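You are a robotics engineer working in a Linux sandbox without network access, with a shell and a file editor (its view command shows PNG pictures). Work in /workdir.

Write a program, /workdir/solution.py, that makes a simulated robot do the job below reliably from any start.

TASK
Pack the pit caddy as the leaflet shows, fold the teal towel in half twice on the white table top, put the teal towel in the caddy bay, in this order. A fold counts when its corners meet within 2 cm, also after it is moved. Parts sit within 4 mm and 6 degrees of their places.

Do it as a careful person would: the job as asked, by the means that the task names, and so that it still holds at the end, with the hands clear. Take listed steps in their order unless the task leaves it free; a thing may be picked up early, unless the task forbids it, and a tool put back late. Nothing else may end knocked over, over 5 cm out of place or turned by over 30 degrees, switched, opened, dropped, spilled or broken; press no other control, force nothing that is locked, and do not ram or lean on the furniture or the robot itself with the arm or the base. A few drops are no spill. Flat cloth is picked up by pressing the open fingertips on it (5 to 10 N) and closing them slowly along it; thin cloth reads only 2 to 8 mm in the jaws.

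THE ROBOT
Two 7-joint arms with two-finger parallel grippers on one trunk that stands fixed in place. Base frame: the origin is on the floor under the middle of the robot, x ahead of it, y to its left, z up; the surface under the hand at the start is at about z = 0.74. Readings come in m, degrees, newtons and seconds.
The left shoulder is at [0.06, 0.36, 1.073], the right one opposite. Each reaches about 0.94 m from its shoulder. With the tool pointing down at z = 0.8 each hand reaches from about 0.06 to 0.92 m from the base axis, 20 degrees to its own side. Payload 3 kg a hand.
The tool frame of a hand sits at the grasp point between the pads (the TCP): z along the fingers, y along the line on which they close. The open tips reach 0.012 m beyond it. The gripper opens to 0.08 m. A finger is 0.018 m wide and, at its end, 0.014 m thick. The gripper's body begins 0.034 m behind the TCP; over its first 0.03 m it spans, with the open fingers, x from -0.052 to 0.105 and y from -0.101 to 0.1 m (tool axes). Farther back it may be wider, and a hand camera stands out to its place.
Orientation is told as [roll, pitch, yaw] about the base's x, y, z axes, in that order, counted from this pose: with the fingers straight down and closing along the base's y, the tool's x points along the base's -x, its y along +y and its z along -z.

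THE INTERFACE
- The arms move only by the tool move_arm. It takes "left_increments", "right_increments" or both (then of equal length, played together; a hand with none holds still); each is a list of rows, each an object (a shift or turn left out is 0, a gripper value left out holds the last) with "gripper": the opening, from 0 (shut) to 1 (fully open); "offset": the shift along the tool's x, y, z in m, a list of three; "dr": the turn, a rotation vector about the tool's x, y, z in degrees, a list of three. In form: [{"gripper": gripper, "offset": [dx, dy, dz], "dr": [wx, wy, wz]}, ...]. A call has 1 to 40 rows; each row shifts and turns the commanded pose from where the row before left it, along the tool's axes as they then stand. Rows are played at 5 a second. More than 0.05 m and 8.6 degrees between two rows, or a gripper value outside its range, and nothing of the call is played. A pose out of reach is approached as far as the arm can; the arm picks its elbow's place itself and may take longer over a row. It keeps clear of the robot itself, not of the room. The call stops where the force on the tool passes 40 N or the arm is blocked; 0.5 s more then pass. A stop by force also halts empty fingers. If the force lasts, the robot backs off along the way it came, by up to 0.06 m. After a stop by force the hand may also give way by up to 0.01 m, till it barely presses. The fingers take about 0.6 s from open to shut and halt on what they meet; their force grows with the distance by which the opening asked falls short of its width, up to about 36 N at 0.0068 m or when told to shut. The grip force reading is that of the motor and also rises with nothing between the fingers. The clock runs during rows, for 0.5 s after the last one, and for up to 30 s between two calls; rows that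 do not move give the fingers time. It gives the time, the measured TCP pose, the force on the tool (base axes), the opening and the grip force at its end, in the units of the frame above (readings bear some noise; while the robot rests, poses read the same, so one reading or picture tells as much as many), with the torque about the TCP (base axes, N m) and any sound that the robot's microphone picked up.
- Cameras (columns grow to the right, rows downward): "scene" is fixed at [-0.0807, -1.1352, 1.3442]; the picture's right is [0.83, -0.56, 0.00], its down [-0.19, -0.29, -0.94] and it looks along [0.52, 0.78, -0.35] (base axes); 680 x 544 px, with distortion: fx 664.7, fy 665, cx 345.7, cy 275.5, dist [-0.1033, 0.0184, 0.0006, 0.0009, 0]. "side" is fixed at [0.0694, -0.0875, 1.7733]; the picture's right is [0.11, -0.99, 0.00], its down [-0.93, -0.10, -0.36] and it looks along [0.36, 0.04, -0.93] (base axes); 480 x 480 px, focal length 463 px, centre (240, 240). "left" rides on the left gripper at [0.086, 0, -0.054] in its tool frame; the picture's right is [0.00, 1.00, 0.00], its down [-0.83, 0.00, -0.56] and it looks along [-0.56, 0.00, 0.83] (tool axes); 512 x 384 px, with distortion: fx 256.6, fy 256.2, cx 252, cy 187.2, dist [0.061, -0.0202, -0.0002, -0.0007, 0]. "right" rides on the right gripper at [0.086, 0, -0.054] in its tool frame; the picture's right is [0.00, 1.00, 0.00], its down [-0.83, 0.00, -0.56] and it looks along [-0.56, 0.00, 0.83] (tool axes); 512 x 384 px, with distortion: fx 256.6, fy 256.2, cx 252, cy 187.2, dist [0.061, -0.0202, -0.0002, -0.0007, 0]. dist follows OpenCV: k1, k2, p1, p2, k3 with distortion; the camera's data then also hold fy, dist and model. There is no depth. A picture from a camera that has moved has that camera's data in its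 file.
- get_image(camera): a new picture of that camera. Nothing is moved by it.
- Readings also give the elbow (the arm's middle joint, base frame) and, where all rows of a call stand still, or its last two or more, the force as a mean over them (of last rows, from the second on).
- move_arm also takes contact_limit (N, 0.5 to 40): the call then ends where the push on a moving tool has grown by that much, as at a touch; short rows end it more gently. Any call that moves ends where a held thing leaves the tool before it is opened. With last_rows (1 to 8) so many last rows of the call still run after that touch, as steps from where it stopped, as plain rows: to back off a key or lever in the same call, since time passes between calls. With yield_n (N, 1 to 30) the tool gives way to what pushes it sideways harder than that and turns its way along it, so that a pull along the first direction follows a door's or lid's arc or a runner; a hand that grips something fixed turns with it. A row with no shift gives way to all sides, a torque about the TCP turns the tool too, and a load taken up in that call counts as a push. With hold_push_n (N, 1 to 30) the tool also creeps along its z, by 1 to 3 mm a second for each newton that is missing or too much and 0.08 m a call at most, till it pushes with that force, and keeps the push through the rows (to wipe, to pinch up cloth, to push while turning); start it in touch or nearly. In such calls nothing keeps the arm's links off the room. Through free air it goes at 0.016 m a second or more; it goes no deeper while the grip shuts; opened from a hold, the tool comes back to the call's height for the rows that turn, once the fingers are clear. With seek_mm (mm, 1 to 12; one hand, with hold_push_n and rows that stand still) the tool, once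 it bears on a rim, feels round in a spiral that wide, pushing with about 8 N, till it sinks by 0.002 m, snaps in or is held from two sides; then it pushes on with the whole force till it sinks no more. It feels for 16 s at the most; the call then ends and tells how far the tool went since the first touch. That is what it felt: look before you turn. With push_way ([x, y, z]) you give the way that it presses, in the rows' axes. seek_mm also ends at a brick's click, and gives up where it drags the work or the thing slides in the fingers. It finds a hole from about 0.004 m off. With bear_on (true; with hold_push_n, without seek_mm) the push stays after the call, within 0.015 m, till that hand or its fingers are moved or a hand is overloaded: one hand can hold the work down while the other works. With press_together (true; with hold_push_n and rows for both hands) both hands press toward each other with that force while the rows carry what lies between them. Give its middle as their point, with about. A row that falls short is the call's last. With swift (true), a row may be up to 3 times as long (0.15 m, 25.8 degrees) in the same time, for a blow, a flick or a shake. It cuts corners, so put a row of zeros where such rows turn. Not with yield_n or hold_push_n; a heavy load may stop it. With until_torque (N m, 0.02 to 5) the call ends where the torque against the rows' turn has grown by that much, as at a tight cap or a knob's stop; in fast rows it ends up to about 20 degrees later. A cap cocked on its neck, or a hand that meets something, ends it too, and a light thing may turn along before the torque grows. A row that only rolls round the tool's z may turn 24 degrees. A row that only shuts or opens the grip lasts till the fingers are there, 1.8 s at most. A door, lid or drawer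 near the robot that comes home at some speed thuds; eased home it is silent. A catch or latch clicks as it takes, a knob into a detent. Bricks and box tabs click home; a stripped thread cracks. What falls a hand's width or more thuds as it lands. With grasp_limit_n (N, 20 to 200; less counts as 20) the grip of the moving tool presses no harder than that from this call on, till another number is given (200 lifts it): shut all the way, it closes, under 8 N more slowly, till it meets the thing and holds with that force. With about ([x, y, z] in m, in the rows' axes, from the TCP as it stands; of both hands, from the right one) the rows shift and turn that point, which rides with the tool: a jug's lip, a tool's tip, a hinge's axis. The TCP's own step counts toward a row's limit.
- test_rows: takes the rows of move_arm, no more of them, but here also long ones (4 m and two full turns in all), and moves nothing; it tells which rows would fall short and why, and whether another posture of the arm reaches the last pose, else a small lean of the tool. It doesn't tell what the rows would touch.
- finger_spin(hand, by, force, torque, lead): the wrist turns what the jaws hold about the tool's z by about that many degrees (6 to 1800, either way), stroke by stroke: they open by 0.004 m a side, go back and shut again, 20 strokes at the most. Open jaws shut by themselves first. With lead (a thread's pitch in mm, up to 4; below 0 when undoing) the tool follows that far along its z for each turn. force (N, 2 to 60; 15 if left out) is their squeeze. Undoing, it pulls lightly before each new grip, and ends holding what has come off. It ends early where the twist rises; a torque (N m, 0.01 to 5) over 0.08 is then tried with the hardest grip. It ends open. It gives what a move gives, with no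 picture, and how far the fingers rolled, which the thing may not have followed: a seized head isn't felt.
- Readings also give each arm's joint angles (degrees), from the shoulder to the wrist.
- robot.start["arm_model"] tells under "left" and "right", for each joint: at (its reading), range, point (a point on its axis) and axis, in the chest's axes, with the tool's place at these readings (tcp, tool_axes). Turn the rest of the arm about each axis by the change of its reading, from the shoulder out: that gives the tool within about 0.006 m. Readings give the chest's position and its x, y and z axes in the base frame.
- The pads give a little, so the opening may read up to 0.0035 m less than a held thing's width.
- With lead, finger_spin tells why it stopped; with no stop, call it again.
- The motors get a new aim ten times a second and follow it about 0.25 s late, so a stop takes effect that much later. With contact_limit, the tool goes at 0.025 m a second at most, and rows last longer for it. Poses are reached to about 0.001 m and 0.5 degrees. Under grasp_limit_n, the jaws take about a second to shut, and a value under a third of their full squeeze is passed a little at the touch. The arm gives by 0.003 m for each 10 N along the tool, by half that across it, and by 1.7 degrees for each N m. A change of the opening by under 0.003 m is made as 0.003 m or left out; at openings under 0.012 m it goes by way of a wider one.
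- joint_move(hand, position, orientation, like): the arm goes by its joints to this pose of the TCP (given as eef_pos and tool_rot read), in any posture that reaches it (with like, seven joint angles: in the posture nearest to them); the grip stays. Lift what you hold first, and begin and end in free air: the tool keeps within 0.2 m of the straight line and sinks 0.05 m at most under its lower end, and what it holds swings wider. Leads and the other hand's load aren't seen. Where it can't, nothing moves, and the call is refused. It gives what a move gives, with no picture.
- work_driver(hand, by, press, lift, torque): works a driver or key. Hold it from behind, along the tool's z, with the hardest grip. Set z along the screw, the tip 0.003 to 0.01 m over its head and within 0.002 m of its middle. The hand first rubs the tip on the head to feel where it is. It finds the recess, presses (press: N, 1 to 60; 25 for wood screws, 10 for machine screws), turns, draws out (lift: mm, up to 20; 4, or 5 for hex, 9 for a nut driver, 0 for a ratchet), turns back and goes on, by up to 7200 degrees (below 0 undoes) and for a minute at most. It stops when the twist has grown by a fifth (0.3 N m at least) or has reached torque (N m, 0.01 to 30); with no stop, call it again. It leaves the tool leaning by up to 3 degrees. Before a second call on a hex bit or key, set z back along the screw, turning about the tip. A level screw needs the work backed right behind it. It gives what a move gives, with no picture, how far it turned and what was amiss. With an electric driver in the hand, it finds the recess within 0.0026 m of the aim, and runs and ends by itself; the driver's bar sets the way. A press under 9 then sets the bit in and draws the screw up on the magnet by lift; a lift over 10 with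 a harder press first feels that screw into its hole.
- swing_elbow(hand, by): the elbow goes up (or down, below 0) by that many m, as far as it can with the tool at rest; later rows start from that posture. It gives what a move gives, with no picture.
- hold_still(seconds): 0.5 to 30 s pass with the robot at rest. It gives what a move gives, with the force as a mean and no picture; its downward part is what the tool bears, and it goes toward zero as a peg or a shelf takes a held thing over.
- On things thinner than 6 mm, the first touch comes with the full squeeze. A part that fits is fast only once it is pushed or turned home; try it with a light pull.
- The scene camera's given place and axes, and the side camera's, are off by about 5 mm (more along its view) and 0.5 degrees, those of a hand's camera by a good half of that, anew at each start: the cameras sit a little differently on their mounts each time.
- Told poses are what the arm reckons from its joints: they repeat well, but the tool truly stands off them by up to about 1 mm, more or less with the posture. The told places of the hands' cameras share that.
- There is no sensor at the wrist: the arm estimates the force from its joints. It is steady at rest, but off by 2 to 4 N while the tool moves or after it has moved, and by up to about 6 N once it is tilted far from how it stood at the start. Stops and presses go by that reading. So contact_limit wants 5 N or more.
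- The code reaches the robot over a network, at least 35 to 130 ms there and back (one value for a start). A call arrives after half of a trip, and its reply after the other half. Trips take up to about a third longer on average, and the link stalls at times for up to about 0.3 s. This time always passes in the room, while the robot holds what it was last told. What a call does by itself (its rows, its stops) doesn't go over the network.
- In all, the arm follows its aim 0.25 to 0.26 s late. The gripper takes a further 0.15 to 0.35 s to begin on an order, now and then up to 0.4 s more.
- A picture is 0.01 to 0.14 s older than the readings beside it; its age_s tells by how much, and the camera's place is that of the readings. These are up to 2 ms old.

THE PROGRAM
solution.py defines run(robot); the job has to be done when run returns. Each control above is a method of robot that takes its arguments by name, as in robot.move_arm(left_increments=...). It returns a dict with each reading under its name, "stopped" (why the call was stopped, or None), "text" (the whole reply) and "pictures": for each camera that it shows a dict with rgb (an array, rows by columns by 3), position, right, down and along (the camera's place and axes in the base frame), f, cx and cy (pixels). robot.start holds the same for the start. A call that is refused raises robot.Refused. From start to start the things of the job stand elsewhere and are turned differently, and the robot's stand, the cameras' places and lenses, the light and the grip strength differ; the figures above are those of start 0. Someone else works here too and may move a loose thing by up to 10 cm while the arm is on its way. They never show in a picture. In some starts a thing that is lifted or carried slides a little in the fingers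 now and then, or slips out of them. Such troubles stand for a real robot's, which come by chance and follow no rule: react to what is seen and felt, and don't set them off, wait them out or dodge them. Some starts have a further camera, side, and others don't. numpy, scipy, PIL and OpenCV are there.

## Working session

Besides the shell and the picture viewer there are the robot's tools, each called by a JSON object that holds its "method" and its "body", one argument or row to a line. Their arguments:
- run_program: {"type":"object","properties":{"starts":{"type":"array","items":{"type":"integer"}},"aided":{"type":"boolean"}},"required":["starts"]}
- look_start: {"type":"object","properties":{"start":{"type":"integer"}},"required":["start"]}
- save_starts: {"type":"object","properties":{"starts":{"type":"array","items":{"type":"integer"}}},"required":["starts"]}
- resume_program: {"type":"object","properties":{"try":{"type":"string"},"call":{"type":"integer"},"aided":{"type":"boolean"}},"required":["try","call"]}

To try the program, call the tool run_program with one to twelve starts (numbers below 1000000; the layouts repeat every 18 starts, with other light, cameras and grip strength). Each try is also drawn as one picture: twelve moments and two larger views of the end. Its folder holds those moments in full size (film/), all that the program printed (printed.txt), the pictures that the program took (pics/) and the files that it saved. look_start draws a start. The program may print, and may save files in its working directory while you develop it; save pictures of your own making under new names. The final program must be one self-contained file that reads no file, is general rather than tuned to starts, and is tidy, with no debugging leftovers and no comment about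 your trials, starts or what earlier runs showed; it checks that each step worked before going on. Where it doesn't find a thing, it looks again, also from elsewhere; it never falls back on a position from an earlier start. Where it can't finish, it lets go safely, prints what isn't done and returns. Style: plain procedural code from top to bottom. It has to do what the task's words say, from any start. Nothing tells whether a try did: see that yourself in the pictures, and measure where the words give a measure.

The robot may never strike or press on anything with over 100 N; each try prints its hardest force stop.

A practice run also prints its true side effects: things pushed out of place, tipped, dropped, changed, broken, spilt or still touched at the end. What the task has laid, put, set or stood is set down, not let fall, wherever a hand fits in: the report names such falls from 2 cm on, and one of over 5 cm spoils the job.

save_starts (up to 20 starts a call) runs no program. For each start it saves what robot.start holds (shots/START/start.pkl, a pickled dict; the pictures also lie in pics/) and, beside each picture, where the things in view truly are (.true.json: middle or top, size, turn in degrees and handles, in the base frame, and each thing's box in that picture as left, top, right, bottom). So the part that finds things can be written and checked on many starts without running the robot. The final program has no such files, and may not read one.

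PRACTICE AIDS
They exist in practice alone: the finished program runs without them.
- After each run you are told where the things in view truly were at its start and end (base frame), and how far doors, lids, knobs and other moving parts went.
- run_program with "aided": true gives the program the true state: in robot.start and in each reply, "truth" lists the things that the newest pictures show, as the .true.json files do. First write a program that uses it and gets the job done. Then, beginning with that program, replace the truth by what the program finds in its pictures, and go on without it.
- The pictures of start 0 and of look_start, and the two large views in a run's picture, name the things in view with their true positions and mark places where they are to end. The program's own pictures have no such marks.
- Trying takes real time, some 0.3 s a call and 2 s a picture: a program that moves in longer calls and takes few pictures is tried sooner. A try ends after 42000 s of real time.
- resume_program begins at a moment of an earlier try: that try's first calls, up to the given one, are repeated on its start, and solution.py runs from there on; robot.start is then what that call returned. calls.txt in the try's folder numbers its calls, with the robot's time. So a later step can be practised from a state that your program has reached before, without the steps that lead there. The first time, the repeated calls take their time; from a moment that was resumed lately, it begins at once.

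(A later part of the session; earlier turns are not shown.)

```bash
cd /workdir; cat src/i_towel.py
```

```text
# ---------------------------------------------------------------- handling the towel

NIP_OPENING, NIP_PUSH, FINGERTIP = 0.045, 5.5, np.array([0.018, 0.014, 0.012])
FLAP = 0.038  # A hem is scooped up with one fingertip beside it and the other one this far in.
NIP_PITCHES = (-15, 12)
HANDIEST = np.array([0.51, 0.0])  # Round this spot both hands reach best.


def fingertips_down(spot, yaw, pitch):
    """The poses at which the lowest line of the fingertips lies on the table, midway over the spot."""
    spot, yaw, pitch = np.asarray(spot, float), np.asarray(yaw, float), np.asarray(pitch, float)
    edge, (cos, sin) = np.sign(pitch) * FINGERTIP[0] / 2, np.moveaxis(direction(pitch), -1, 0)
    place = spot - direction(yaw) * (edge * cos - FINGERTIP[2] * sin)[..., None]
    height = state["table"] + FINGERTIP[2] * cos + edge * sin
    return np.stack(np.broadcast_arrays(place[..., 0], place[..., 1], height, 0.0, pitch, yaw), -1)


def abreast(goals, starts=None):
    """Ways to the goals on which two hands swing round each other, so that neither crosses the other's place."""
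    ways = {hand: segment((starts or state["aim"])[hand], goal, 5) for hand, goal in goals.items()}
    if len(goals) == 2:
        middles, gaps = (ways["left"] + ways["right"])[:, :2] / 2, (ways["left"] - ways["right"])[[0, -1], :2]
        halves = direction(90 + segment(*wrap(heading(gaps) - 90), 5)) * segment(*length(gaps), 5)[:, None] / 2
        for hand in goals:
            ways[hand][:, :2] = middles + SIDE[hand] * halves
    return {hand: way[1:] for hand, way in ways.items()}


def corner_nips(hand, corner, facing):
    """Poses for pinching a corner, with the hand facing about that way.

    A flat corner is scooped up from outside. Where the cloth lies in folds, the fingers close across
    the tip, so that they catch nothing else.
    """
    if corner["flat"]:
        closings = heading(corner["inward"]) + np.array([-44, 0, 44]) * (1 if corner["square"] else 0.6)
        spots = corner["tip"] + 0.017 * corner["inward"] + direction(closings) * (FLAP - NIP_OPENING / 2 - 0.012)
    else:
        closings = heading(corner["inward"]) + np.array([65, 90, 115])
        spots = np.tile(corner["tip"] + 0.026 * corner["inward"], (3, 1))
    yaws = wrist_yaw(hand, spots, facing + wrap(closings - 90 - facing, 180))[0]
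    return np.vstack([fingertips_down(spots, yaws, pitch) for pitch in NIP_PITCHES])


def cramped(hand, spots):
    """From 0 to 1, how near these spots are to the shoulder, where the arm presses less gently."""
    return ramp(length(spots[..., :2] - SHOULDERS[hand][:2]), 0.51, 0.43)


def can_nip(hand, pose):
    return pose[0] > state["front"] + 0.03 and length(pose[:2] - SHOULDERS[hand][:2]) > 0.34


def make_way(robot, hands):
    """Takes the other hand to its resting place if only one is to work."""
    if len(hands) == 1:
        hop(robot, {OTHER[hand]: rest_pose(OTHER[hand]) for hand in hands}, opening=0.08)


def free_hands(poses, cloud, opening=NIP_OPENING, margin=0.012):
    return all(clearance(raised(pose, 0.003), opening, cloud) > margin for pose in poses)


def nip(robot, poses, inward=None):
    """Presses the open fingertips on the cloth, pinches it up and takes them off the table.

    Given the way from a hem into the cloth, the inner finger stays put and the outer one goes the whole way.
    """
    def rise(by):
        move(robot, {hand: [raised(state["aim"][hand], by)] for hand in poses})

    def rows(hand):
        width = state["width"][hand]
        count = int(np.ceil(width / 0.005 - 0.1))
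        slide = 0 if inward is None else np.sign(tool_axes(poses[hand])[:2, 1] @ inward) * width / count / 2
        closing = [{"gripper": float(opening / 0.08), "offset": [0, float(slide), 0]}
                   for opening in np.linspace(width, 0, count + 1)[1:]]
        return [{}] * 3 + closing + [{}]

    if move(robot, {hand: [raised(pose, 0.03)] for hand, pose in poses.items()}, step=0.03):
        return False
    trust_readings(*poses)
    if move(robot, {hand: [raised(pose, 0.005)] for hand, pose in poses.items()}, contact_limit=8) == "out of reach":
        return False
    down = unit(sum(-UP @ tool_axes(pose) for pose in poses.values()))
    reply = robot.move_arm(**{hand + "_increments": rows(hand) for hand in poses},
                           hold_push_n=NIP_PUSH, push_way=down.tolist(), grasp_limit_n=200)
    note(reply, exact=poses)
    if reply["stopped"]:
        rise(0.002)
        note(robot.move_arm(**{hand + "_increments": [{"gripper": 0.0}] for hand in poses}))
    rise(0.006)
    return all(map(has_cloth, poses))


def has_cloth(hand, layers=1):
    """Whether at least so many layers of cloth lie between the fingers."""
    return {1: 0.0007, 4: 0.003}[layers] < state["width"][hand] < 0.03


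def leave_cloth(robot, hands, opening=0.06):
    if hands:
        note(robot.move_arm(**{hand + "_increments": [{"gripper": opening / 0.08}] for hand in hands}))
        move(robot, {hand: [raised(state["aim"][hand], 0.06)] for hand in hands}, step=0.02)


def take_cloth(robot, poses):
    """Pinches the cloth with each hand at its pose; lets go again unless all of them get hold of it."""
    for hand, pose in poses.items():
        for _ in range(3):
            if nip(robot, {hand: pose}):
                break
            leave_cloth(robot, [hand], NIP_OPENING)
        else:
            leave_cloth(robot, list(poses))
            return False
    return True


def pair_merit(outline, first, second):
    """How much it promises to lift the towel by these two corners.

    The ends of a long side are best. A short side helps too, but not twice running.
    """
    gap = second["tip"] - first["tip"]
    aimed = [ramp(abs(abs(wrap(heading(way) - heading(corner["inward"]))) - 45), 30, 14)
             for corner, way in ((first, gap), (second, -gap)) if corner["square"]]
    straight = max(edge_between(outline, first, second), edge_between(outline, second, first))
    short = 0.0 if 0.17 < state["spacing"] < TOWEL_SHORT else 0.7
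    side = np.interp(length(gap), [0.12, 0.21, 0.29, 0.33, 0.4, 0.42], [0, short, short, 1, 1, 0])
    return np.interp(length(gap), [0.1, 0.4], [0.08, 0.22]) + side * (0.6 * min(aimed, default=0) + 0.4 * straight)


def plan_lift(robot, outline, corners):
    """Chooses two corners to lift the towel by, or else one; returns each hand's corner and pose.

    A little chance is mixed in, so that a choice that leads nowhere isn't made over and over.
    """
    plans, cloud = [], obstacles()
    corners = [(corner, corner["score"] * state["dice"].uniform(0.75, 1.25)) for corner in corners[:7]]
    for (left, left_score), (right, right_score) in permutations(corners, 2):
        gap = left["tip"] - right["tip"]
        if length(gap) > 0.12 and abs(wrap(heading(gap) - 90)) < 92:
            facings, picks = {"left": heading(-gap), "right": heading(gap)}, dict(zip(HANDS, (left, right)))
            poses = {hand: corner_nips(hand, picks[hand], facings[hand])[order]
                     for hand, order in zip(HANDS, lattice(range(6), range(6)).T)}
            loads = effort({hand: np.stack([poses[hand], raised(poses[hand], 0.12)], 1) for hand in HANDS}, apart=0.11)
            square = sum(direction(2 * (poses[hand][:, 5] - facings[hand]))[:, 0] for hand in HANDS)
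            ease = 0.8 + 0.1 * square - 0.1 * sum(cramped(hand, poses[hand]) for hand in HANDS)
            merits = left_score * right_score * pair_merit(outline, left, right) * ease
            plans += [(merits[k], loads[k], picks, {hand: poses[hand][k] for hand in HANDS}) for k in range(len(loads))]
    for hand, (corner, score), facing in product(HANDS, corners, (-90, 90)):
        plans += [(0.02 * score, effort({hand: np.array([pose, raised(pose, 0.12)])}), {hand: corner}, {hand: pose})
                  for pose in corner_nips(hand, corner, facing)]
    tests = Counter()
    for _, load, picks, poses in sorted(plans, key=lambda plan: -plan[0] * (1 - 0.35 * plan[1])):
        handy = load < 1 and all(can_nip(hand, pose) for hand, pose in poses.items())
        if handy and tests[len(poses)] < 12 and free_hands(poses.values(), cloud):
            tests[len(poses)] += 1
            make_way(robot, poses)
            if can_approach(robot, poses):
                return picks, poses
    return {}, {}


def approach(poses, height=0.26):
    """The ways on which the hands, from high over the table, come to hover over these poses."""
    ways = abreast({hand: at_height(pose, height) for hand, pose in poses.items()})
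    return {hand: np.array([*ways[hand], raised(pose, 0.12)]) for hand, pose in poses.items()}


def can_approach(robot, poses, height=0.26):
    ways = approach(poses, height)
    return effort(ways) < 1.15 and in_reach(robot, {hand: [*ways[hand], raised(poses[hand], 0.003)] for hand in poses})


# Hanging cloth is laid along a course: how far the hands have travelled, and how high the fingertips are.
# A frame tells where: the place at which the hands' middle ends, the heading square to the line between
# the hands, and the lead, which is 1 if they travel along that heading and -1 if against it.

def travel(frames):
    return direction(frames[..., 2]) * frames[..., 3:]


def free_frames(headings, leads, depth, width):
    """The frames in which cloth of this size lands on the bare table, with a cost for lack of room."""
    x, y = state["walls"] - ROOM
    frames = lattice(span(x - 0.14, x + 0.31, 0.025), span(y - 0.66, y - 0.16, 0.025), headings, leads)
    rim = lattice(np.linspace(-depth, 0.04, 5), np.linspace(-width / 2, width / 2, 5))
    ahead = travel(frames)[:, None]
    room = room_at(frames[:, None, :2] + ahead * rim[:, :1] + left_of(ahead) * rim[:, 1:]).min(axis=1)
    return frames[room > 0.01], 4 * np.maximum(0.08 - room[room > 0.01], 0)


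def lay_ways(frames, pitches, spacing, course):
    ahead, ways = travel(frames)[:, None], {}
    for hand, pitch in pitches.items():
        spots = (frames[:, None, :2] + ahead * (course[:, :1] - course[-1, 0])
                 + left_of(direction(frames[:, 2:3])) * SIDE[hand] * spacing / 2)
        yaw = wrist_yaw(hand, frames, frames[:, 2] - 90 * SIDE[hand])[0]
        ways[hand] = fingertips_down(spots, yaw[:, None], pitch) + course[:, 1:] * np.eye(6)[2]
        ways[hand][..., :2] = spots
    return ways


def rate_lays(frames, costs, hands, spacing, course, tilts=(NIP_PITCHES, NIP_PITCHES), apart=0.09):
    """The frames that the arms can manage, each with its cost and the hands' ways."""
    lays = []
    for pitches in lattice(*tilts[:len(hands)]) if len(frames) else ():
        ways = lay_ways(frames, dict(zip(hands, pitches)), spacing, course)
        idle = {hand: np.broadcast_to(state["aim"][hand], (len(frames), len(course), 6)) for hand in HANDS}
        loads = effort({**idle, **ways}, apart)
        lays += [(costs[k] + max(loads[k], 0.3) - 0.002 * sum(pitches), frames[k],
                  {hand: ways[hand][k] for hand in ways}) for k in np.flatnonzero(loads < 1.1)]
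    return lays


def reach_lay(robot, lays):
    """Takes the hanging cloth to the start of the best lay that is free and in reach; returns the ways on, or None."""
    cloud, tried = obstacles(), []
    for _, frame, ways in sorted(lays, key=lambda lay: lay[0])[:1500]:
        if len(tried) > 14 or any(length((frame - other) * [1, 1, 0.003, 1]) < 0.04 for other in tried):
            continue
        if all(free_hands(way[:0:-1], cloud) for way in ways.values()):
            tried.append(frame)
            lead_in = abreast({hand: way[0] for hand, way in ways.items()})
            if (effort(lead_in) < max(effort(ways), 0.95) + 0.2
                    and in_reach(robot, {hand: [*lead_in[hand], *way[1:]] for hand, way in ways.items()})):
                state.update(way=travel(frame), towel=frame[:2].copy(), released=[way[-1, :2] for way in ways.values()])
                return None if move(robot, lead_in, step=0.02) else {hand: way[1:] for hand, way in ways.items()}
    return None


def give_up(robot):
    """Lowers whatever cloth the hands hold to the table and leaves it there."""
    hands = [hand for hand in HANDS if has_cloth(hand)]
    for height in np.arange(0.03, SAFE_HEIGHT, 0.03) if hands else ():
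        lowered = {hand: [at_height(state["aim"][hand], height)] for hand in hands}
        if all(free_hands(way, obstacles()) for way in lowered.values()):
            move(robot, lowered, step=0.02)
            state["towel"] = np.mean([state["aim"][hand][:2] for hand in hands], axis=0)
            break
    leave_cloth(robot, hands)
    state.update(folds=0, way=None)


def lift(robot, hands, height):
    """Lifts the cloth gently; False if a hand has lost it."""
    move(robot, {hand: [at_height(state["aim"][hand], height)] for hand in hands}, step=0.018)
    return all(has_cloth(hand) for hand in hands)


def pull_taut(robot, widest):
    """Moves the hands apart till the cloth between them is straight; returns their distance."""
    def apart(by, **options):
        way = np.r_[unit((state["aim"]["left"] - state["aim"]["right"])[:2]), 0, 0, 0, 0]
        move(robot, {hand: [state["aim"][hand] + way * SIDE[hand] * by / 2] for hand in HANDS}, **options)

    def spacing():
        return length((state["pose"]["left"] - state["pose"]["right"])[:2])

    apart(widest - spacing(), step=0.0035, contact_limit=5)
    apart(-0.008)
    return spacing()


def hang_out(robot, hands):
    """Holds the towel up over the middle of the free table; returns the hands that still have it and their distance."""
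    if not lift(robot, hands, 0.2):
        return go_on_alone(robot, hands)
    gap = length((state["aim"]["left"] - state["aim"]["right"])[:2])
    half, height = (gap / 2 - 0.005, 0.4) if len(hands) == 2 else (0.05, 0.48)
    middle = np.array([0.48, state["walls"][1] - ROOM[1] - 0.42, state["table"] + height, 0, -15, 0])
    move(robot, abreast({hand: middle + SIDE[hand] * np.array([0, half, 0, 0, 0, -90]) for hand in hands}), step=0.03)
    spacing = pull_taut(robot, 0.46) if len(hands) == 2 and all(map(has_cloth, hands)) else 0.0
    return (hands, spacing) if all(map(has_cloth, hands)) else go_on_alone(robot, hands)


def go_on_alone(robot, hands):
    """Takes a hand that has lost the towel out of the way, and hangs the towel from the other one."""
    for hand in filter(has_cloth, hands):
        make_way(robot, [hand])
        return hang_out(robot, [hand])
    return [], 0.0


def lift_towel(robot, outline, corners):
    """Lifts the towel by two corners, or else by one, and lets it hang.

    Returns the hands that hold it, their distance, and to which side of them the hem hangs out:
    from -2 to 2, with 1 for each flat corner whose flap points ahead.
    """
    picks, poses = plan_lift(robot, outline, corners)
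    if not poses or move(robot, approach(poses), opening=NIP_OPENING) or not take_cloth(robot, poses):
        return [], 0.0, 0.0
    hands, spacing = hang_out(robot, list(poses))
    state.update(folds=0, spacing=spacing)
    return hands, spacing, -sum(SIDE[hand] * np.sign(picks[hand]["inward"] @ direction(poses[hand][5] + 90))
                                for hand in hands if picks[hand]["flat"])


def lay_flat(robot, hands, spacing, flaps):
    """Lays the hanging towel out on the table."""
    hang = np.interp(spacing, [0, 0.1, 0.26, 0.33], [0.45, 0.35, TOWEL_LONG - FLAP, TOWEL_SHORT - FLAP])
    # Laid aslant, both a long and a short side can be taken next.
    slant = 90 if not spacing else 0 if spacing > (TOWEL_SHORT if abs(flaps) == 2 else TOWEL_LONG) else 42
    for share in (1.0, 0.85, 0.6):
        course = np.array([[0, hang + 0.015], [0, hang - 0.004], [0.3 * hang * share, 0.83 * hang],
                           [(hang + 0.035) * share, 0.012 if abs(flaps) == 2 else 0.03]])
        headings = np.arange(-48, 49, 12) if spacing else np.arange(-180, 180, 15)
        frames, costs = free_frames(headings, [np.sign(flaps)] if flaps else [-1, 1], course[-1, 0], max(spacing + 0.05, 0.2))
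        costs += 0.02 * np.abs(np.abs(wrap(frames[:, 2], 180)) - slant)
        costs += 2 * length(frames[:, :2] - travel(frames) * hang / 2 - HANDIEST)
        ways = reach_lay(robot, rate_lays(frames, costs, hands, spacing, course))
        if ways and not move(robot, ways, step=0.014):
            state["towel"] -= state["way"] * hang / 2
            return leave_cloth(robot, hands)
    give_up(robot)
```

```bash
cd /workdir; cat w/e0.py; echo ------; cat w/exp.py; echo -----; cat w/e1.py
```

```text
def tc(robot):
    robot.get_image(camera="scene"); return truth_corners()
def gaps(robot, tag):
    c = tc(robot); w = state["way"]; f = lambda d: np.round(np.r_[d[:2] @ w, d[:2] @ left_of(w), d[2]] * 1000).astype(int)
    print(tag, _D["n"], "1-0", f(c[1] - c[0]), "2-3", f(c[2] - c[3]), "3-0", f(c[3] - c[0]), "z", np.round((c[:, 2] - .74) * 1000).astype(int), list(state["width"].values())); log("TC", tag, c.ravel(), state["aim"]); return c
def pics(robot, tag, hands=HANDS):
    for h in hands: hsnap(robot, h, tag)
def slide_on(robot, h, spot, yaw, way, push=3, pitch=-15, opening=0, step=.003):
    p = fingertips_down(spot, wrist_yaw(h, spot, yaw)[0], pitch)
    move(robot, {h: [raised(p, .04)]}, opening=opening); trust_readings(h); move(robot, {h: [raised(p, .006)]})
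    n = max(int(length(way) / step), 1)
    note(robot.move_arm(**{h + "_increments": [{}] * 5 + [{"offset": (np.r_[way, 0] / n @ tool_axes(p)).tolist()}] * n + [{}]}, hold_push_n=push, push_way=(-UP @ tool_axes(p)).tolist()), exact=[h])
    move(robot, {h: [raised(state["aim"][h], 0.05)]})
def scoop_at(h, edge, inward, yaw, W=.045, out=.007, roll=0, pitch=-15):
    yaw = wrist_yaw(h, edge, yaw)[0]
    pose = fingertips_down(edge + inward * (W / 2 - out), yaw, pitch)
    pose[2] += np.radians(abs(roll)) * (W / 2 + FINGERTIP[2]); pose[3] = roll * np.sign(direction(yaw + 90) @ inward)
    return pose
def rel(robot, tag, first, way=None):
    """corners relative to the ridge hand: along travel, toward the loop hand, up"""
    c = tc(robot); P = state["pose"]; a = unit((P[first] - P[OTHER[first]])[:2]); t = left_of(a) * _D.get("sgn", 1); d = c - P[OTHER[first]][:3]
    q = np.round(np.c_[d[:, :2] @ t, d[:, :2] @ a, d[:, 2]] * 1000).astype(int)
    print("%-7s" % tag, _D["n"], *q, "g%.0f" % (1000 * length(c[:, None] - c).max()), list(state["width"].values())); return c
def crop(robot, tag, at, half=75):
    v = make_view(robot.get_image(camera="scene")["pictures"]["scene"]); u, w = project(v, np.array([at]))[0].astype(int)
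    save_img(tag, cv2.resize(v["raw"][max(w - half, 0):w + half, max(u - half * 4 // 3, 0):u + half * 4 // 3, ::-1], (512, 384), interpolation=cv2.INTER_CUBIC))
def tab(robot, tag):
    loop, outward = _D["frame"]; c = tc(robot); d = c[:, :2] - loop; q = np.round(np.c_[d @ left_of(outward), d @ outward, c[:, 2] - .74] * 1000).astype(int)
    print("%-7s" % tag, _D["n"], *q, "len", q[0, 0] - q[3, 0], q[1, 0] - q[2, 0], list(state["width"].values())); return c
def cross_poses(first, m, n, outward, pitch=-15):
    return {first: fingertips_down(m, wrist_yaw(first, m, heading(-outward))[0], pitch), OTHER[first]: fingertips_down(n, wrist_yaw(OTHER[first], n, heading(outward))[0], pitch)}
def finish(robot, first, hang=.17):
    aims = state["aim"]; lift(robot, HANDS, hang + .05); rel(robot, "hang", first); pics(robot, "hang"); crop(robot, "hang", state["aim"][first][:3] - [0, 0, .08])
    w = reach_lay(robot, packet_lays([[aims[hand][4]] for hand in HANDS], length((aims["left"] - aims["right"])[:2]))); rel(robot, "start", first)
    for k in ([0], [1, 2]):
        move(robot, {h: w[h][k] for h in HANDS}, step=.014); rel(robot, "sweep", first); crop(robot, "sweep", state["aim"][first][:3] - [0, .06, .04])
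    leave_cloth(robot, HANDS); rel(robot, "left", first); pics(robot, "left")
def press_jaws(robot, hands, w0, w1, lead=3, push=NIP_PUSH, rate=.005):
    n = int(np.ceil(abs(w1 - w0) / rate - .1))
    rows = [{}] * lead + [{"gripper": float(w / .08)} for w in np.linspace(w0, w1, n + 1)[1:]] + [{}]
    down = unit(sum(-UP @ tool_axes(state["aim"][h]) for h in hands))
    r = robot.move_arm(**{h + "_increments": rows for h in hands}, hold_push_n=push, push_way=down.tolist(), grasp_limit_n=200); note(r, exact=hands); return r["stopped"]
def up(robot, by, hands=HANDS, **k): return move(robot, {h: [raised(state["aim"][h], by)] for h in hands}, **k)
def variant():
    k = int(open("/workdir/w/variant").read()); print("VARIANT", k); return k
def unpinch(robot, over=.008, to=.055, push=4):
    way = np.r_[state["way"], 0, 0, 0, 0]
    move(robot, {h: [state["aim"][h] - over * way - .008 * np.eye(6)[2]] for h in HANDS}, step=.005)
    n = 7; rows = {}
    for h in HANDS:
        s = np.sign(tool_axes(state["aim"][h])[:2, 1] @ state["way"]); ws = np.linspace(.013, to, n)
        rows[h + "_increments"] = [{}] * 3 + [{"gripper": float(w / .08), "offset": [0, float(s * d / 2), 0]} for w, d in zip(ws, np.diff(np.r_[.002, ws]))]
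    down = unit(sum(-UP @ tool_axes(state["aim"][h]) for h in HANDS))
    note(robot.move_arm(**rows, hold_push_n=push, push_way=down.tolist()), exact=HANDS); up(robot, .06, step=.02)
def flat_corners(o):
    c, stray = rectangle_of(o); s = length(np.roll(c, -1, 0) - c); log("FLAT", (s * 1000).round(), stray)
    return c if stray < .025 and np.abs(s - [TOWEL_LONG, TOWEL_SHORT] * 2).max() < .04 else None
def centre_lift(robot, o, W=.045, pitch=-15):
    e = clean_edge(o, state["way"])
    if e is None: return False
    first, second = e; inward = left_of(unit(second - first)); ends = dict(zip(HANDS, sorted(e, key=lambda end: -end[1]))); across = unit(ends["left"] - ends["right"]); onward = np.sign(-left_of(across) @ inward)
    def pose_at(hand, edge, pitch):
        spot = edge - SIDE[hand] * across * 0.012
        return fingertips_down(spot, wrist_yaw(hand, spot, heading(across) - 90 - 90 * SIDE[hand])[0], pitch)
    depth = TOWEL_SHORT / 2 - .004
    for pitches in ((pitch, pitch), (12, pitch), (pitch, 12), (12, 12)):
        poses = {h: pose_at(h, ends[h] + depth * inward, p) for h, p in zip(HANDS, pitches)}
        if free_hands(poses.values(), obstacles()) and all(can_nip(h, p) for h, p in poses.items()) and can_approach(robot, poses): break
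    else: return False
    move(robot, approach(poses), opening=W)
    for h, p in zip(HANDS, pitches):
        view, outward = look(robot, h), SIDE[h] * across
        edge, base = edge_near(view, ends[h] + depth * inward, outward), edge_near(view, ends[h] - 0.03 * outward, -inward)
        if edge is None or base is None: return False
        poses[h] = pose_at(h, edge + 0.7 * inward * ((base - ends[h]) @ inward), p)
    state["way"] = inward; c0 = gaps(robot, "flat")
    if not nip(robot, poses): leave_cloth(robot, HANDS); return True
    c1 = tc(robot); print("moved", np.round(1000 * (c1 - c0)[:, :2] @ inward), pitches)
    lift(robot, HANDS, .185); spacing = pull_taut(robot, TOWEL_LONG); gaps(robot, "hang")
    course = sweep_course(TOWEL_SHORT / 2 - 0.02, 0.012); frames, costs = free_frames(np.arange(-20, 21, 10), [onward], course[-1, 0], TOWEL_LONG + 0.02); costs += 2 * length(frames[:, :2] - travel(frames) * .1 - HANDIEST)
    ways = reach_lay(robot, rate_lays(frames, costs, HANDS, spacing, course, [[p] for p in pitches]))
    if not ways: give_up(robot); return True
    move(robot, ways, step=.014); leave_cloth(robot, HANDS); gaps(robot, "CENTRE"); state.update(folds=1, towel=state["towel"] - 0.05 * state["way"]); return True
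------


# ---------------- experiment harness: resume from a packed state
def _packed_state(robot):
    import glob as _g
    best = None
    for f in sorted(_g.glob("/workdir/ckpt/*.pkl")):
        s = _pk.load(open(f, "rb"))
        if s["_id"] == CKPT: best = s
    state.update(best); state.update(aim={}, folds=0, way=None, rounds=0, parts=[])
    note(robot.start)
    _D["truth"] = robot.start.get("truth")
def towel_truth():
    return [t for t in (_D.get("truth") or []) if "towel" in t["name"]]
def snap(robot, tag="", cams=("scene", "side")):
    for c in cams:
        try: r = robot.get_image(camera=c)
        except Exception as e: continue
        _D["snaps"] = _D.get("snaps", 0) + 1
        cv2.imwrite("s%02d_%s_%s.png" % (_D["snaps"], tag, c), r["pictures"][c]["rgb"][:, :, ::-1])
    log("SNAP", tag)
def run(robot):
    r = _Robot(robot)
    try:
        _packed_state(r); experiment(r)
    except Exception: log(_tb.format_exc()); print(_tb.format_exc()[-600:])
    _pk.dump({k: x for k, x in state.items() if k not in ("views", "reply")}, open("state.pkl", "wb"))
def tpinch(robot, hand, xy, yaw, opening=0.04, pitch=0, push=7, n=8):
    pose = np.array([xy[0], xy[1], 0.74 + 0.012, 0, pitch, yaw], float)
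    hop(robot, {hand: raised(pose, 0.12)}, opening=opening)
    go(robot, hand, raised(pose, 0.012), step=0.03)
    rows = [{}] * 3 + [{"gripper": opening / 0.08 * (1 - (k + 1) / n)} for k in range(n)] + [{}] * 2
    r = robot.move_arm(**{hand + "_increments": rows}, hold_push_n=push, push_way=(tool_axes(pose).T @ -UP).tolist(), grasp_limit_n=200)
    note(r, exact=(hand,))
def hsnap(robot, hand, tag):
    v = look(robot, hand); _D["snaps"] = _D.get("snaps", 0) + 1
    cv2.imwrite("s%02d_%s_%s.png" % (_D["snaps"], tag, hand), v["raw"][:, :, ::-1]); return v
def own(robot, k=None):
    robot.get_image(camera="side")
    c = np.array(towel_truth()[0]["own_corners"]); return c if k is None else c[k]
def pair(x, z, y0, half, pitch=0):
    return {"left": np.r_[x, y0 + half, z, 0, pitch, -90], "right": np.r_[x, y0 - half, z, 0, pitch, 90]}
def both(robot, poses, **k):
    return move(robot, {h: [p[h] for p in poses] for h in HANDS}, **k)
def top(robot, tag="t", x=0.45, y=-0.24):
    hop(robot, {"left": np.r_[0.44, 0.3, 1.08, 0, 20, 0], "right": np.r_[x + .1, y, 1.12, 0, 34, 0]}, opening=0.08)
    hsnap(robot, "right", tag); snap(robot, tag, ("side",))
def stretch(robot, x, z, y0, h0, hmax=0.24):
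    both(robot, [pair(x, z, y0, h0)], step=0.03)
    both(robot, [pair(x, z, y0, hmax)], step=0.005, contact_limit=5)
    return (state["pose"]["left"][1] - state["pose"]["right"][1]) / 2
def edge_pinch(robot, hand, c, other, inside, along=0.018, inward=0.02, w=0.05, **k):
    e = unit((other - c)[:2]); n = np.array([-e[1], e[0]]); n *= np.sign(n @ (inside - c)[:2])
    xy = c[:2] + along * e + inward * n
    tpinch(robot, hand, xy, wrist_yaw(hand, xy, heading(e))[0], w, n=10, **k)
def home(robot):
    for h in HANDS:
        hop(robot, {h: np.r_[0.5, 0.1 if h == "left" else -0.4, 1.05, 0, 0, -30 * SIDE[h]]})
        note(robot.swing_elbow(hand=h, by=0.2))
def lean(p, deg):
    """fingers lean toward +x by deg"""
    return {h: pose_from(q[:3], turn(0, -deg) @ tool_axes(q)) for h, q in p.items()}
def pinch2(robot, hand, xy, inward, w, roll=0, push=7, n=10, pitch=0, flip=0):
    """inward: unit vector from the edge into the cloth; roll>0 lowers the outer finger"""
    yaw = wrist_yaw(hand, xy, heading(inward) - 90 + flip)[0]
    pose = np.array([xy[0], xy[1], 0.752, 0, pitch, yaw], float)
    ax = np.cross(np.r_[inward, 0], UP)
    pose = pose_from(pose[:3], Rotation.from_rotvec(ax * roll, degrees=True).as_matrix() @ tool_axes(pose)); pose[5] = yaw
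    hop(robot, {hand: raised(pose, 0.05)}, opening=w)
    go(robot, hand, raised(pose, 0.008), step=0.02)
    rows = [{}] * 4 + [{"gripper": w / 0.08 * (1 - (k + 1) / n)} for k in range(n)] + [{}] * 2
    note(robot.move_arm(**{hand + "_increments": rows}, hold_push_n=push, push_way=(tool_axes(pose).T @ -UP).tolist(), grasp_limit_n=200), exact=(hand,))
    return pose
def unjam(robot):
    go(robot, "right", state["aim"]["right"] + [0.12, -0.1, 0.1, 0, 0, 0])
    hop(robot, {"left": rest_pose("left")})
    hop(robot, {"right": np.r_[0.55, -0.35, 1.0, 0, 0, 0]}); note(robot.swing_elbow(hand="right", by=0.2))
def nip_rows(w, slide=0.0, n=10):
    return [{}] * 4 + [{"gripper": w / 0.08 * (1 - (k + 1) / n), "offset": [0, slide / n, 0]} for k in range(n)] + [{}] * 2
def nip_both(robot, poses, w=0.04, push=7):
    hop(robot, {h: raised(p, 0.10) for h, p in poses.items()}, opening=w)
    for h in poses: note(robot.swing_elbow(hand=h, by=0.2))
    move(robot, {h: [raised(p, 0.010)] for h, p in poses.items()}, step=0.03)
    for h, p in poses.items():
        note(robot.move_arm(**{h + "_increments": nip_rows(w)}, hold_push_n=push, push_way=(tool_axes(p).T @ -UP).tolist(), grasp_limit_n=200), exact=(h,))
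def report(robot, tag):
    snap(robot, tag, ("side",)); c = np.array(towel_truth()[0]["own_corners"])
    log("DIST", tag, np.array([length(c[i] - c[j]) for i, j in ((0, 1), (1, 2), (2, 3), (3, 0), (0, 2), (1, 3))]))
def press_drag(robot, spots, way, push=4, step=0.008, pitch=-15):
    across = heading(spots["left"] - spots["right"]) - 90
    poses = {h: fingertips_down(spots[h], wrist_yaw(h, spots[h], across - 90 * SIDE[h])[0], pitch) for h in spots}
    stand_back(robot)
    move(robot, approach(poses), opening=0)
    move(robot, {h: [raised(p, 0.03)] for h, p in poses.items()})
    for h in poses: trust_readings(h)
    move(robot, {h: [raised(p, 0.005)] for h, p in poses.items()})
    n = int(length(way) / step)
    rows = {h + "_increments": [{}] * 5 + [{"offset": (np.r_[way, 0] / n @ tool_axes(p)).tolist()}] * n for h, p in poses.items()}
    note(robot.move_arm(**rows, hold_push_n=push, push_way=(-UP @ tool_axes(poses["left"])).tolist()), exact=HANDS)
    move(robot, {h: [raised(state["aim"][h], 0.05)] for h in poses})
def two_nips(robot, spots, closing=None, pitch=-15):
    across = heading(spots["left"] - spots["right"]) - 90
    poses = {h: fingertips_down(spots[h], wrist_yaw(h, spots[h], across - 90 * SIDE[h])[0], pitch) for h in spots}
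    stand_back(robot)
    move(robot, approach(poses), opening=NIP_OPENING)
    return [nip(robot, h, p) for h, p in poses.items()]
def fixed_lay(robot, x, y, lead, spacing, hang, hands=HANDS, head=0.0):
    w = lay_ways(np.array([[x, y, head, lead]]), {h: -15 for h in hands}, spacing, hang)
    lead_in = abreast({h: w[h][0][0] for h in w})
    return lay_down(robot, {h: np.vstack([lead_in[h], w[h][0][1:]]) for h in w})
def quick(robot, tag):
    """side camera plan view with true corners"""
    go_up = {h: [np.r_[0.42, (0.25 if h == "left" else -0.62), 1.05, state["aim"][h][3:]]] for h in HANDS}
    stand_back(robot); move(robot, go_up)
    v = make_view(robot.get_image(camera="side")["pictures"]["side"]); c = truth_corners(); mid = c[:, :2].mean(0)
    lo, hi, res = mid - .26, mid + .26, .0012; im = plane_img(v, lo, hi, res)
    for k, p in enumerate(c): cv2.circle(im, (int((hi[1] - p[1]) / res), int((hi[0] - p[0]) / res)), 3, (255, 0, 255), 1)
    save_img(tag, im); log("TRUE", tag, c.ravel(), np.array([length(c[i] - c[j]) for i, j in ((0, 1), (1, 2), (2, 3), (3, 0), (0, 2), (1, 3))]).round(3))
    return c[:, :2]
def sweep_lay(robot, hands, way, hang, end=0.012):
    a = {h: state["aim"][h].copy() for h in hands}
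    z0 = {h: fingertips_down(a[h][:2], a[h][5], a[h][4])[2] for h in hands}
    course = [(0, hang + 0.02), (0.8 * hang, 0.72 * hang), (1.5 * hang, end + 0.01), (1.5 * hang + 0.02, end)]
    return move(robot, {h: [np.r_[a[h][:2] + way * s, z0[h] + z, a[h][3:]] for s, z in course] for h in hands}, step=0.012)
-----
CKPT = 174
TIP_LEAD = .030
def experiment(robot):
    state.update(way=state["_way"], folds=1, released=[np.array([.31, .11]), np.array([.4, -.28])])
    for k in range(7):
        o, cs = see_towel(robot)
        if state["folds"] == 0 and centre_lift(robot, o): continue
        if state["folds"] == 1:
            for c in cs: c["score"] *= 1 if c["inward"] @ state["way"] > 0 else .2
        hands, spacing, flaps = lift_towel(robot, o, cs); print("hang", spacing, flaps)
        if k > 3 and abs(flaps) == 2 and spacing > .34:
            frames, costs = free_frames(np.arange(-20, 21, 10), [np.sign(flaps)], TOWEL_SHORT / 2 + 0.02, TOWEL_LONG + 0.02); costs += 2 * length(frames[:, :2] - HANDIEST)
            ways = reach_lay(robot, rate_lays(frames, costs, HANDS, spacing, fold_course(TOWEL_SHORT)))
            if ways and fold_down(robot, ways, dict.fromkeys(HANDS, (TOWEL_LONG - spacing) / 2)):
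                gaps(robot, "down"); unpinch(robot); gaps(robot, "FORWARD"); pics(robot, "left"); state.update(folds=1, way=-state["way"], released=[]); continue
            lift(robot, HANDS, .3)
        if hands: lay_flat(robot, hands, min(spacing, .388), flaps)
```

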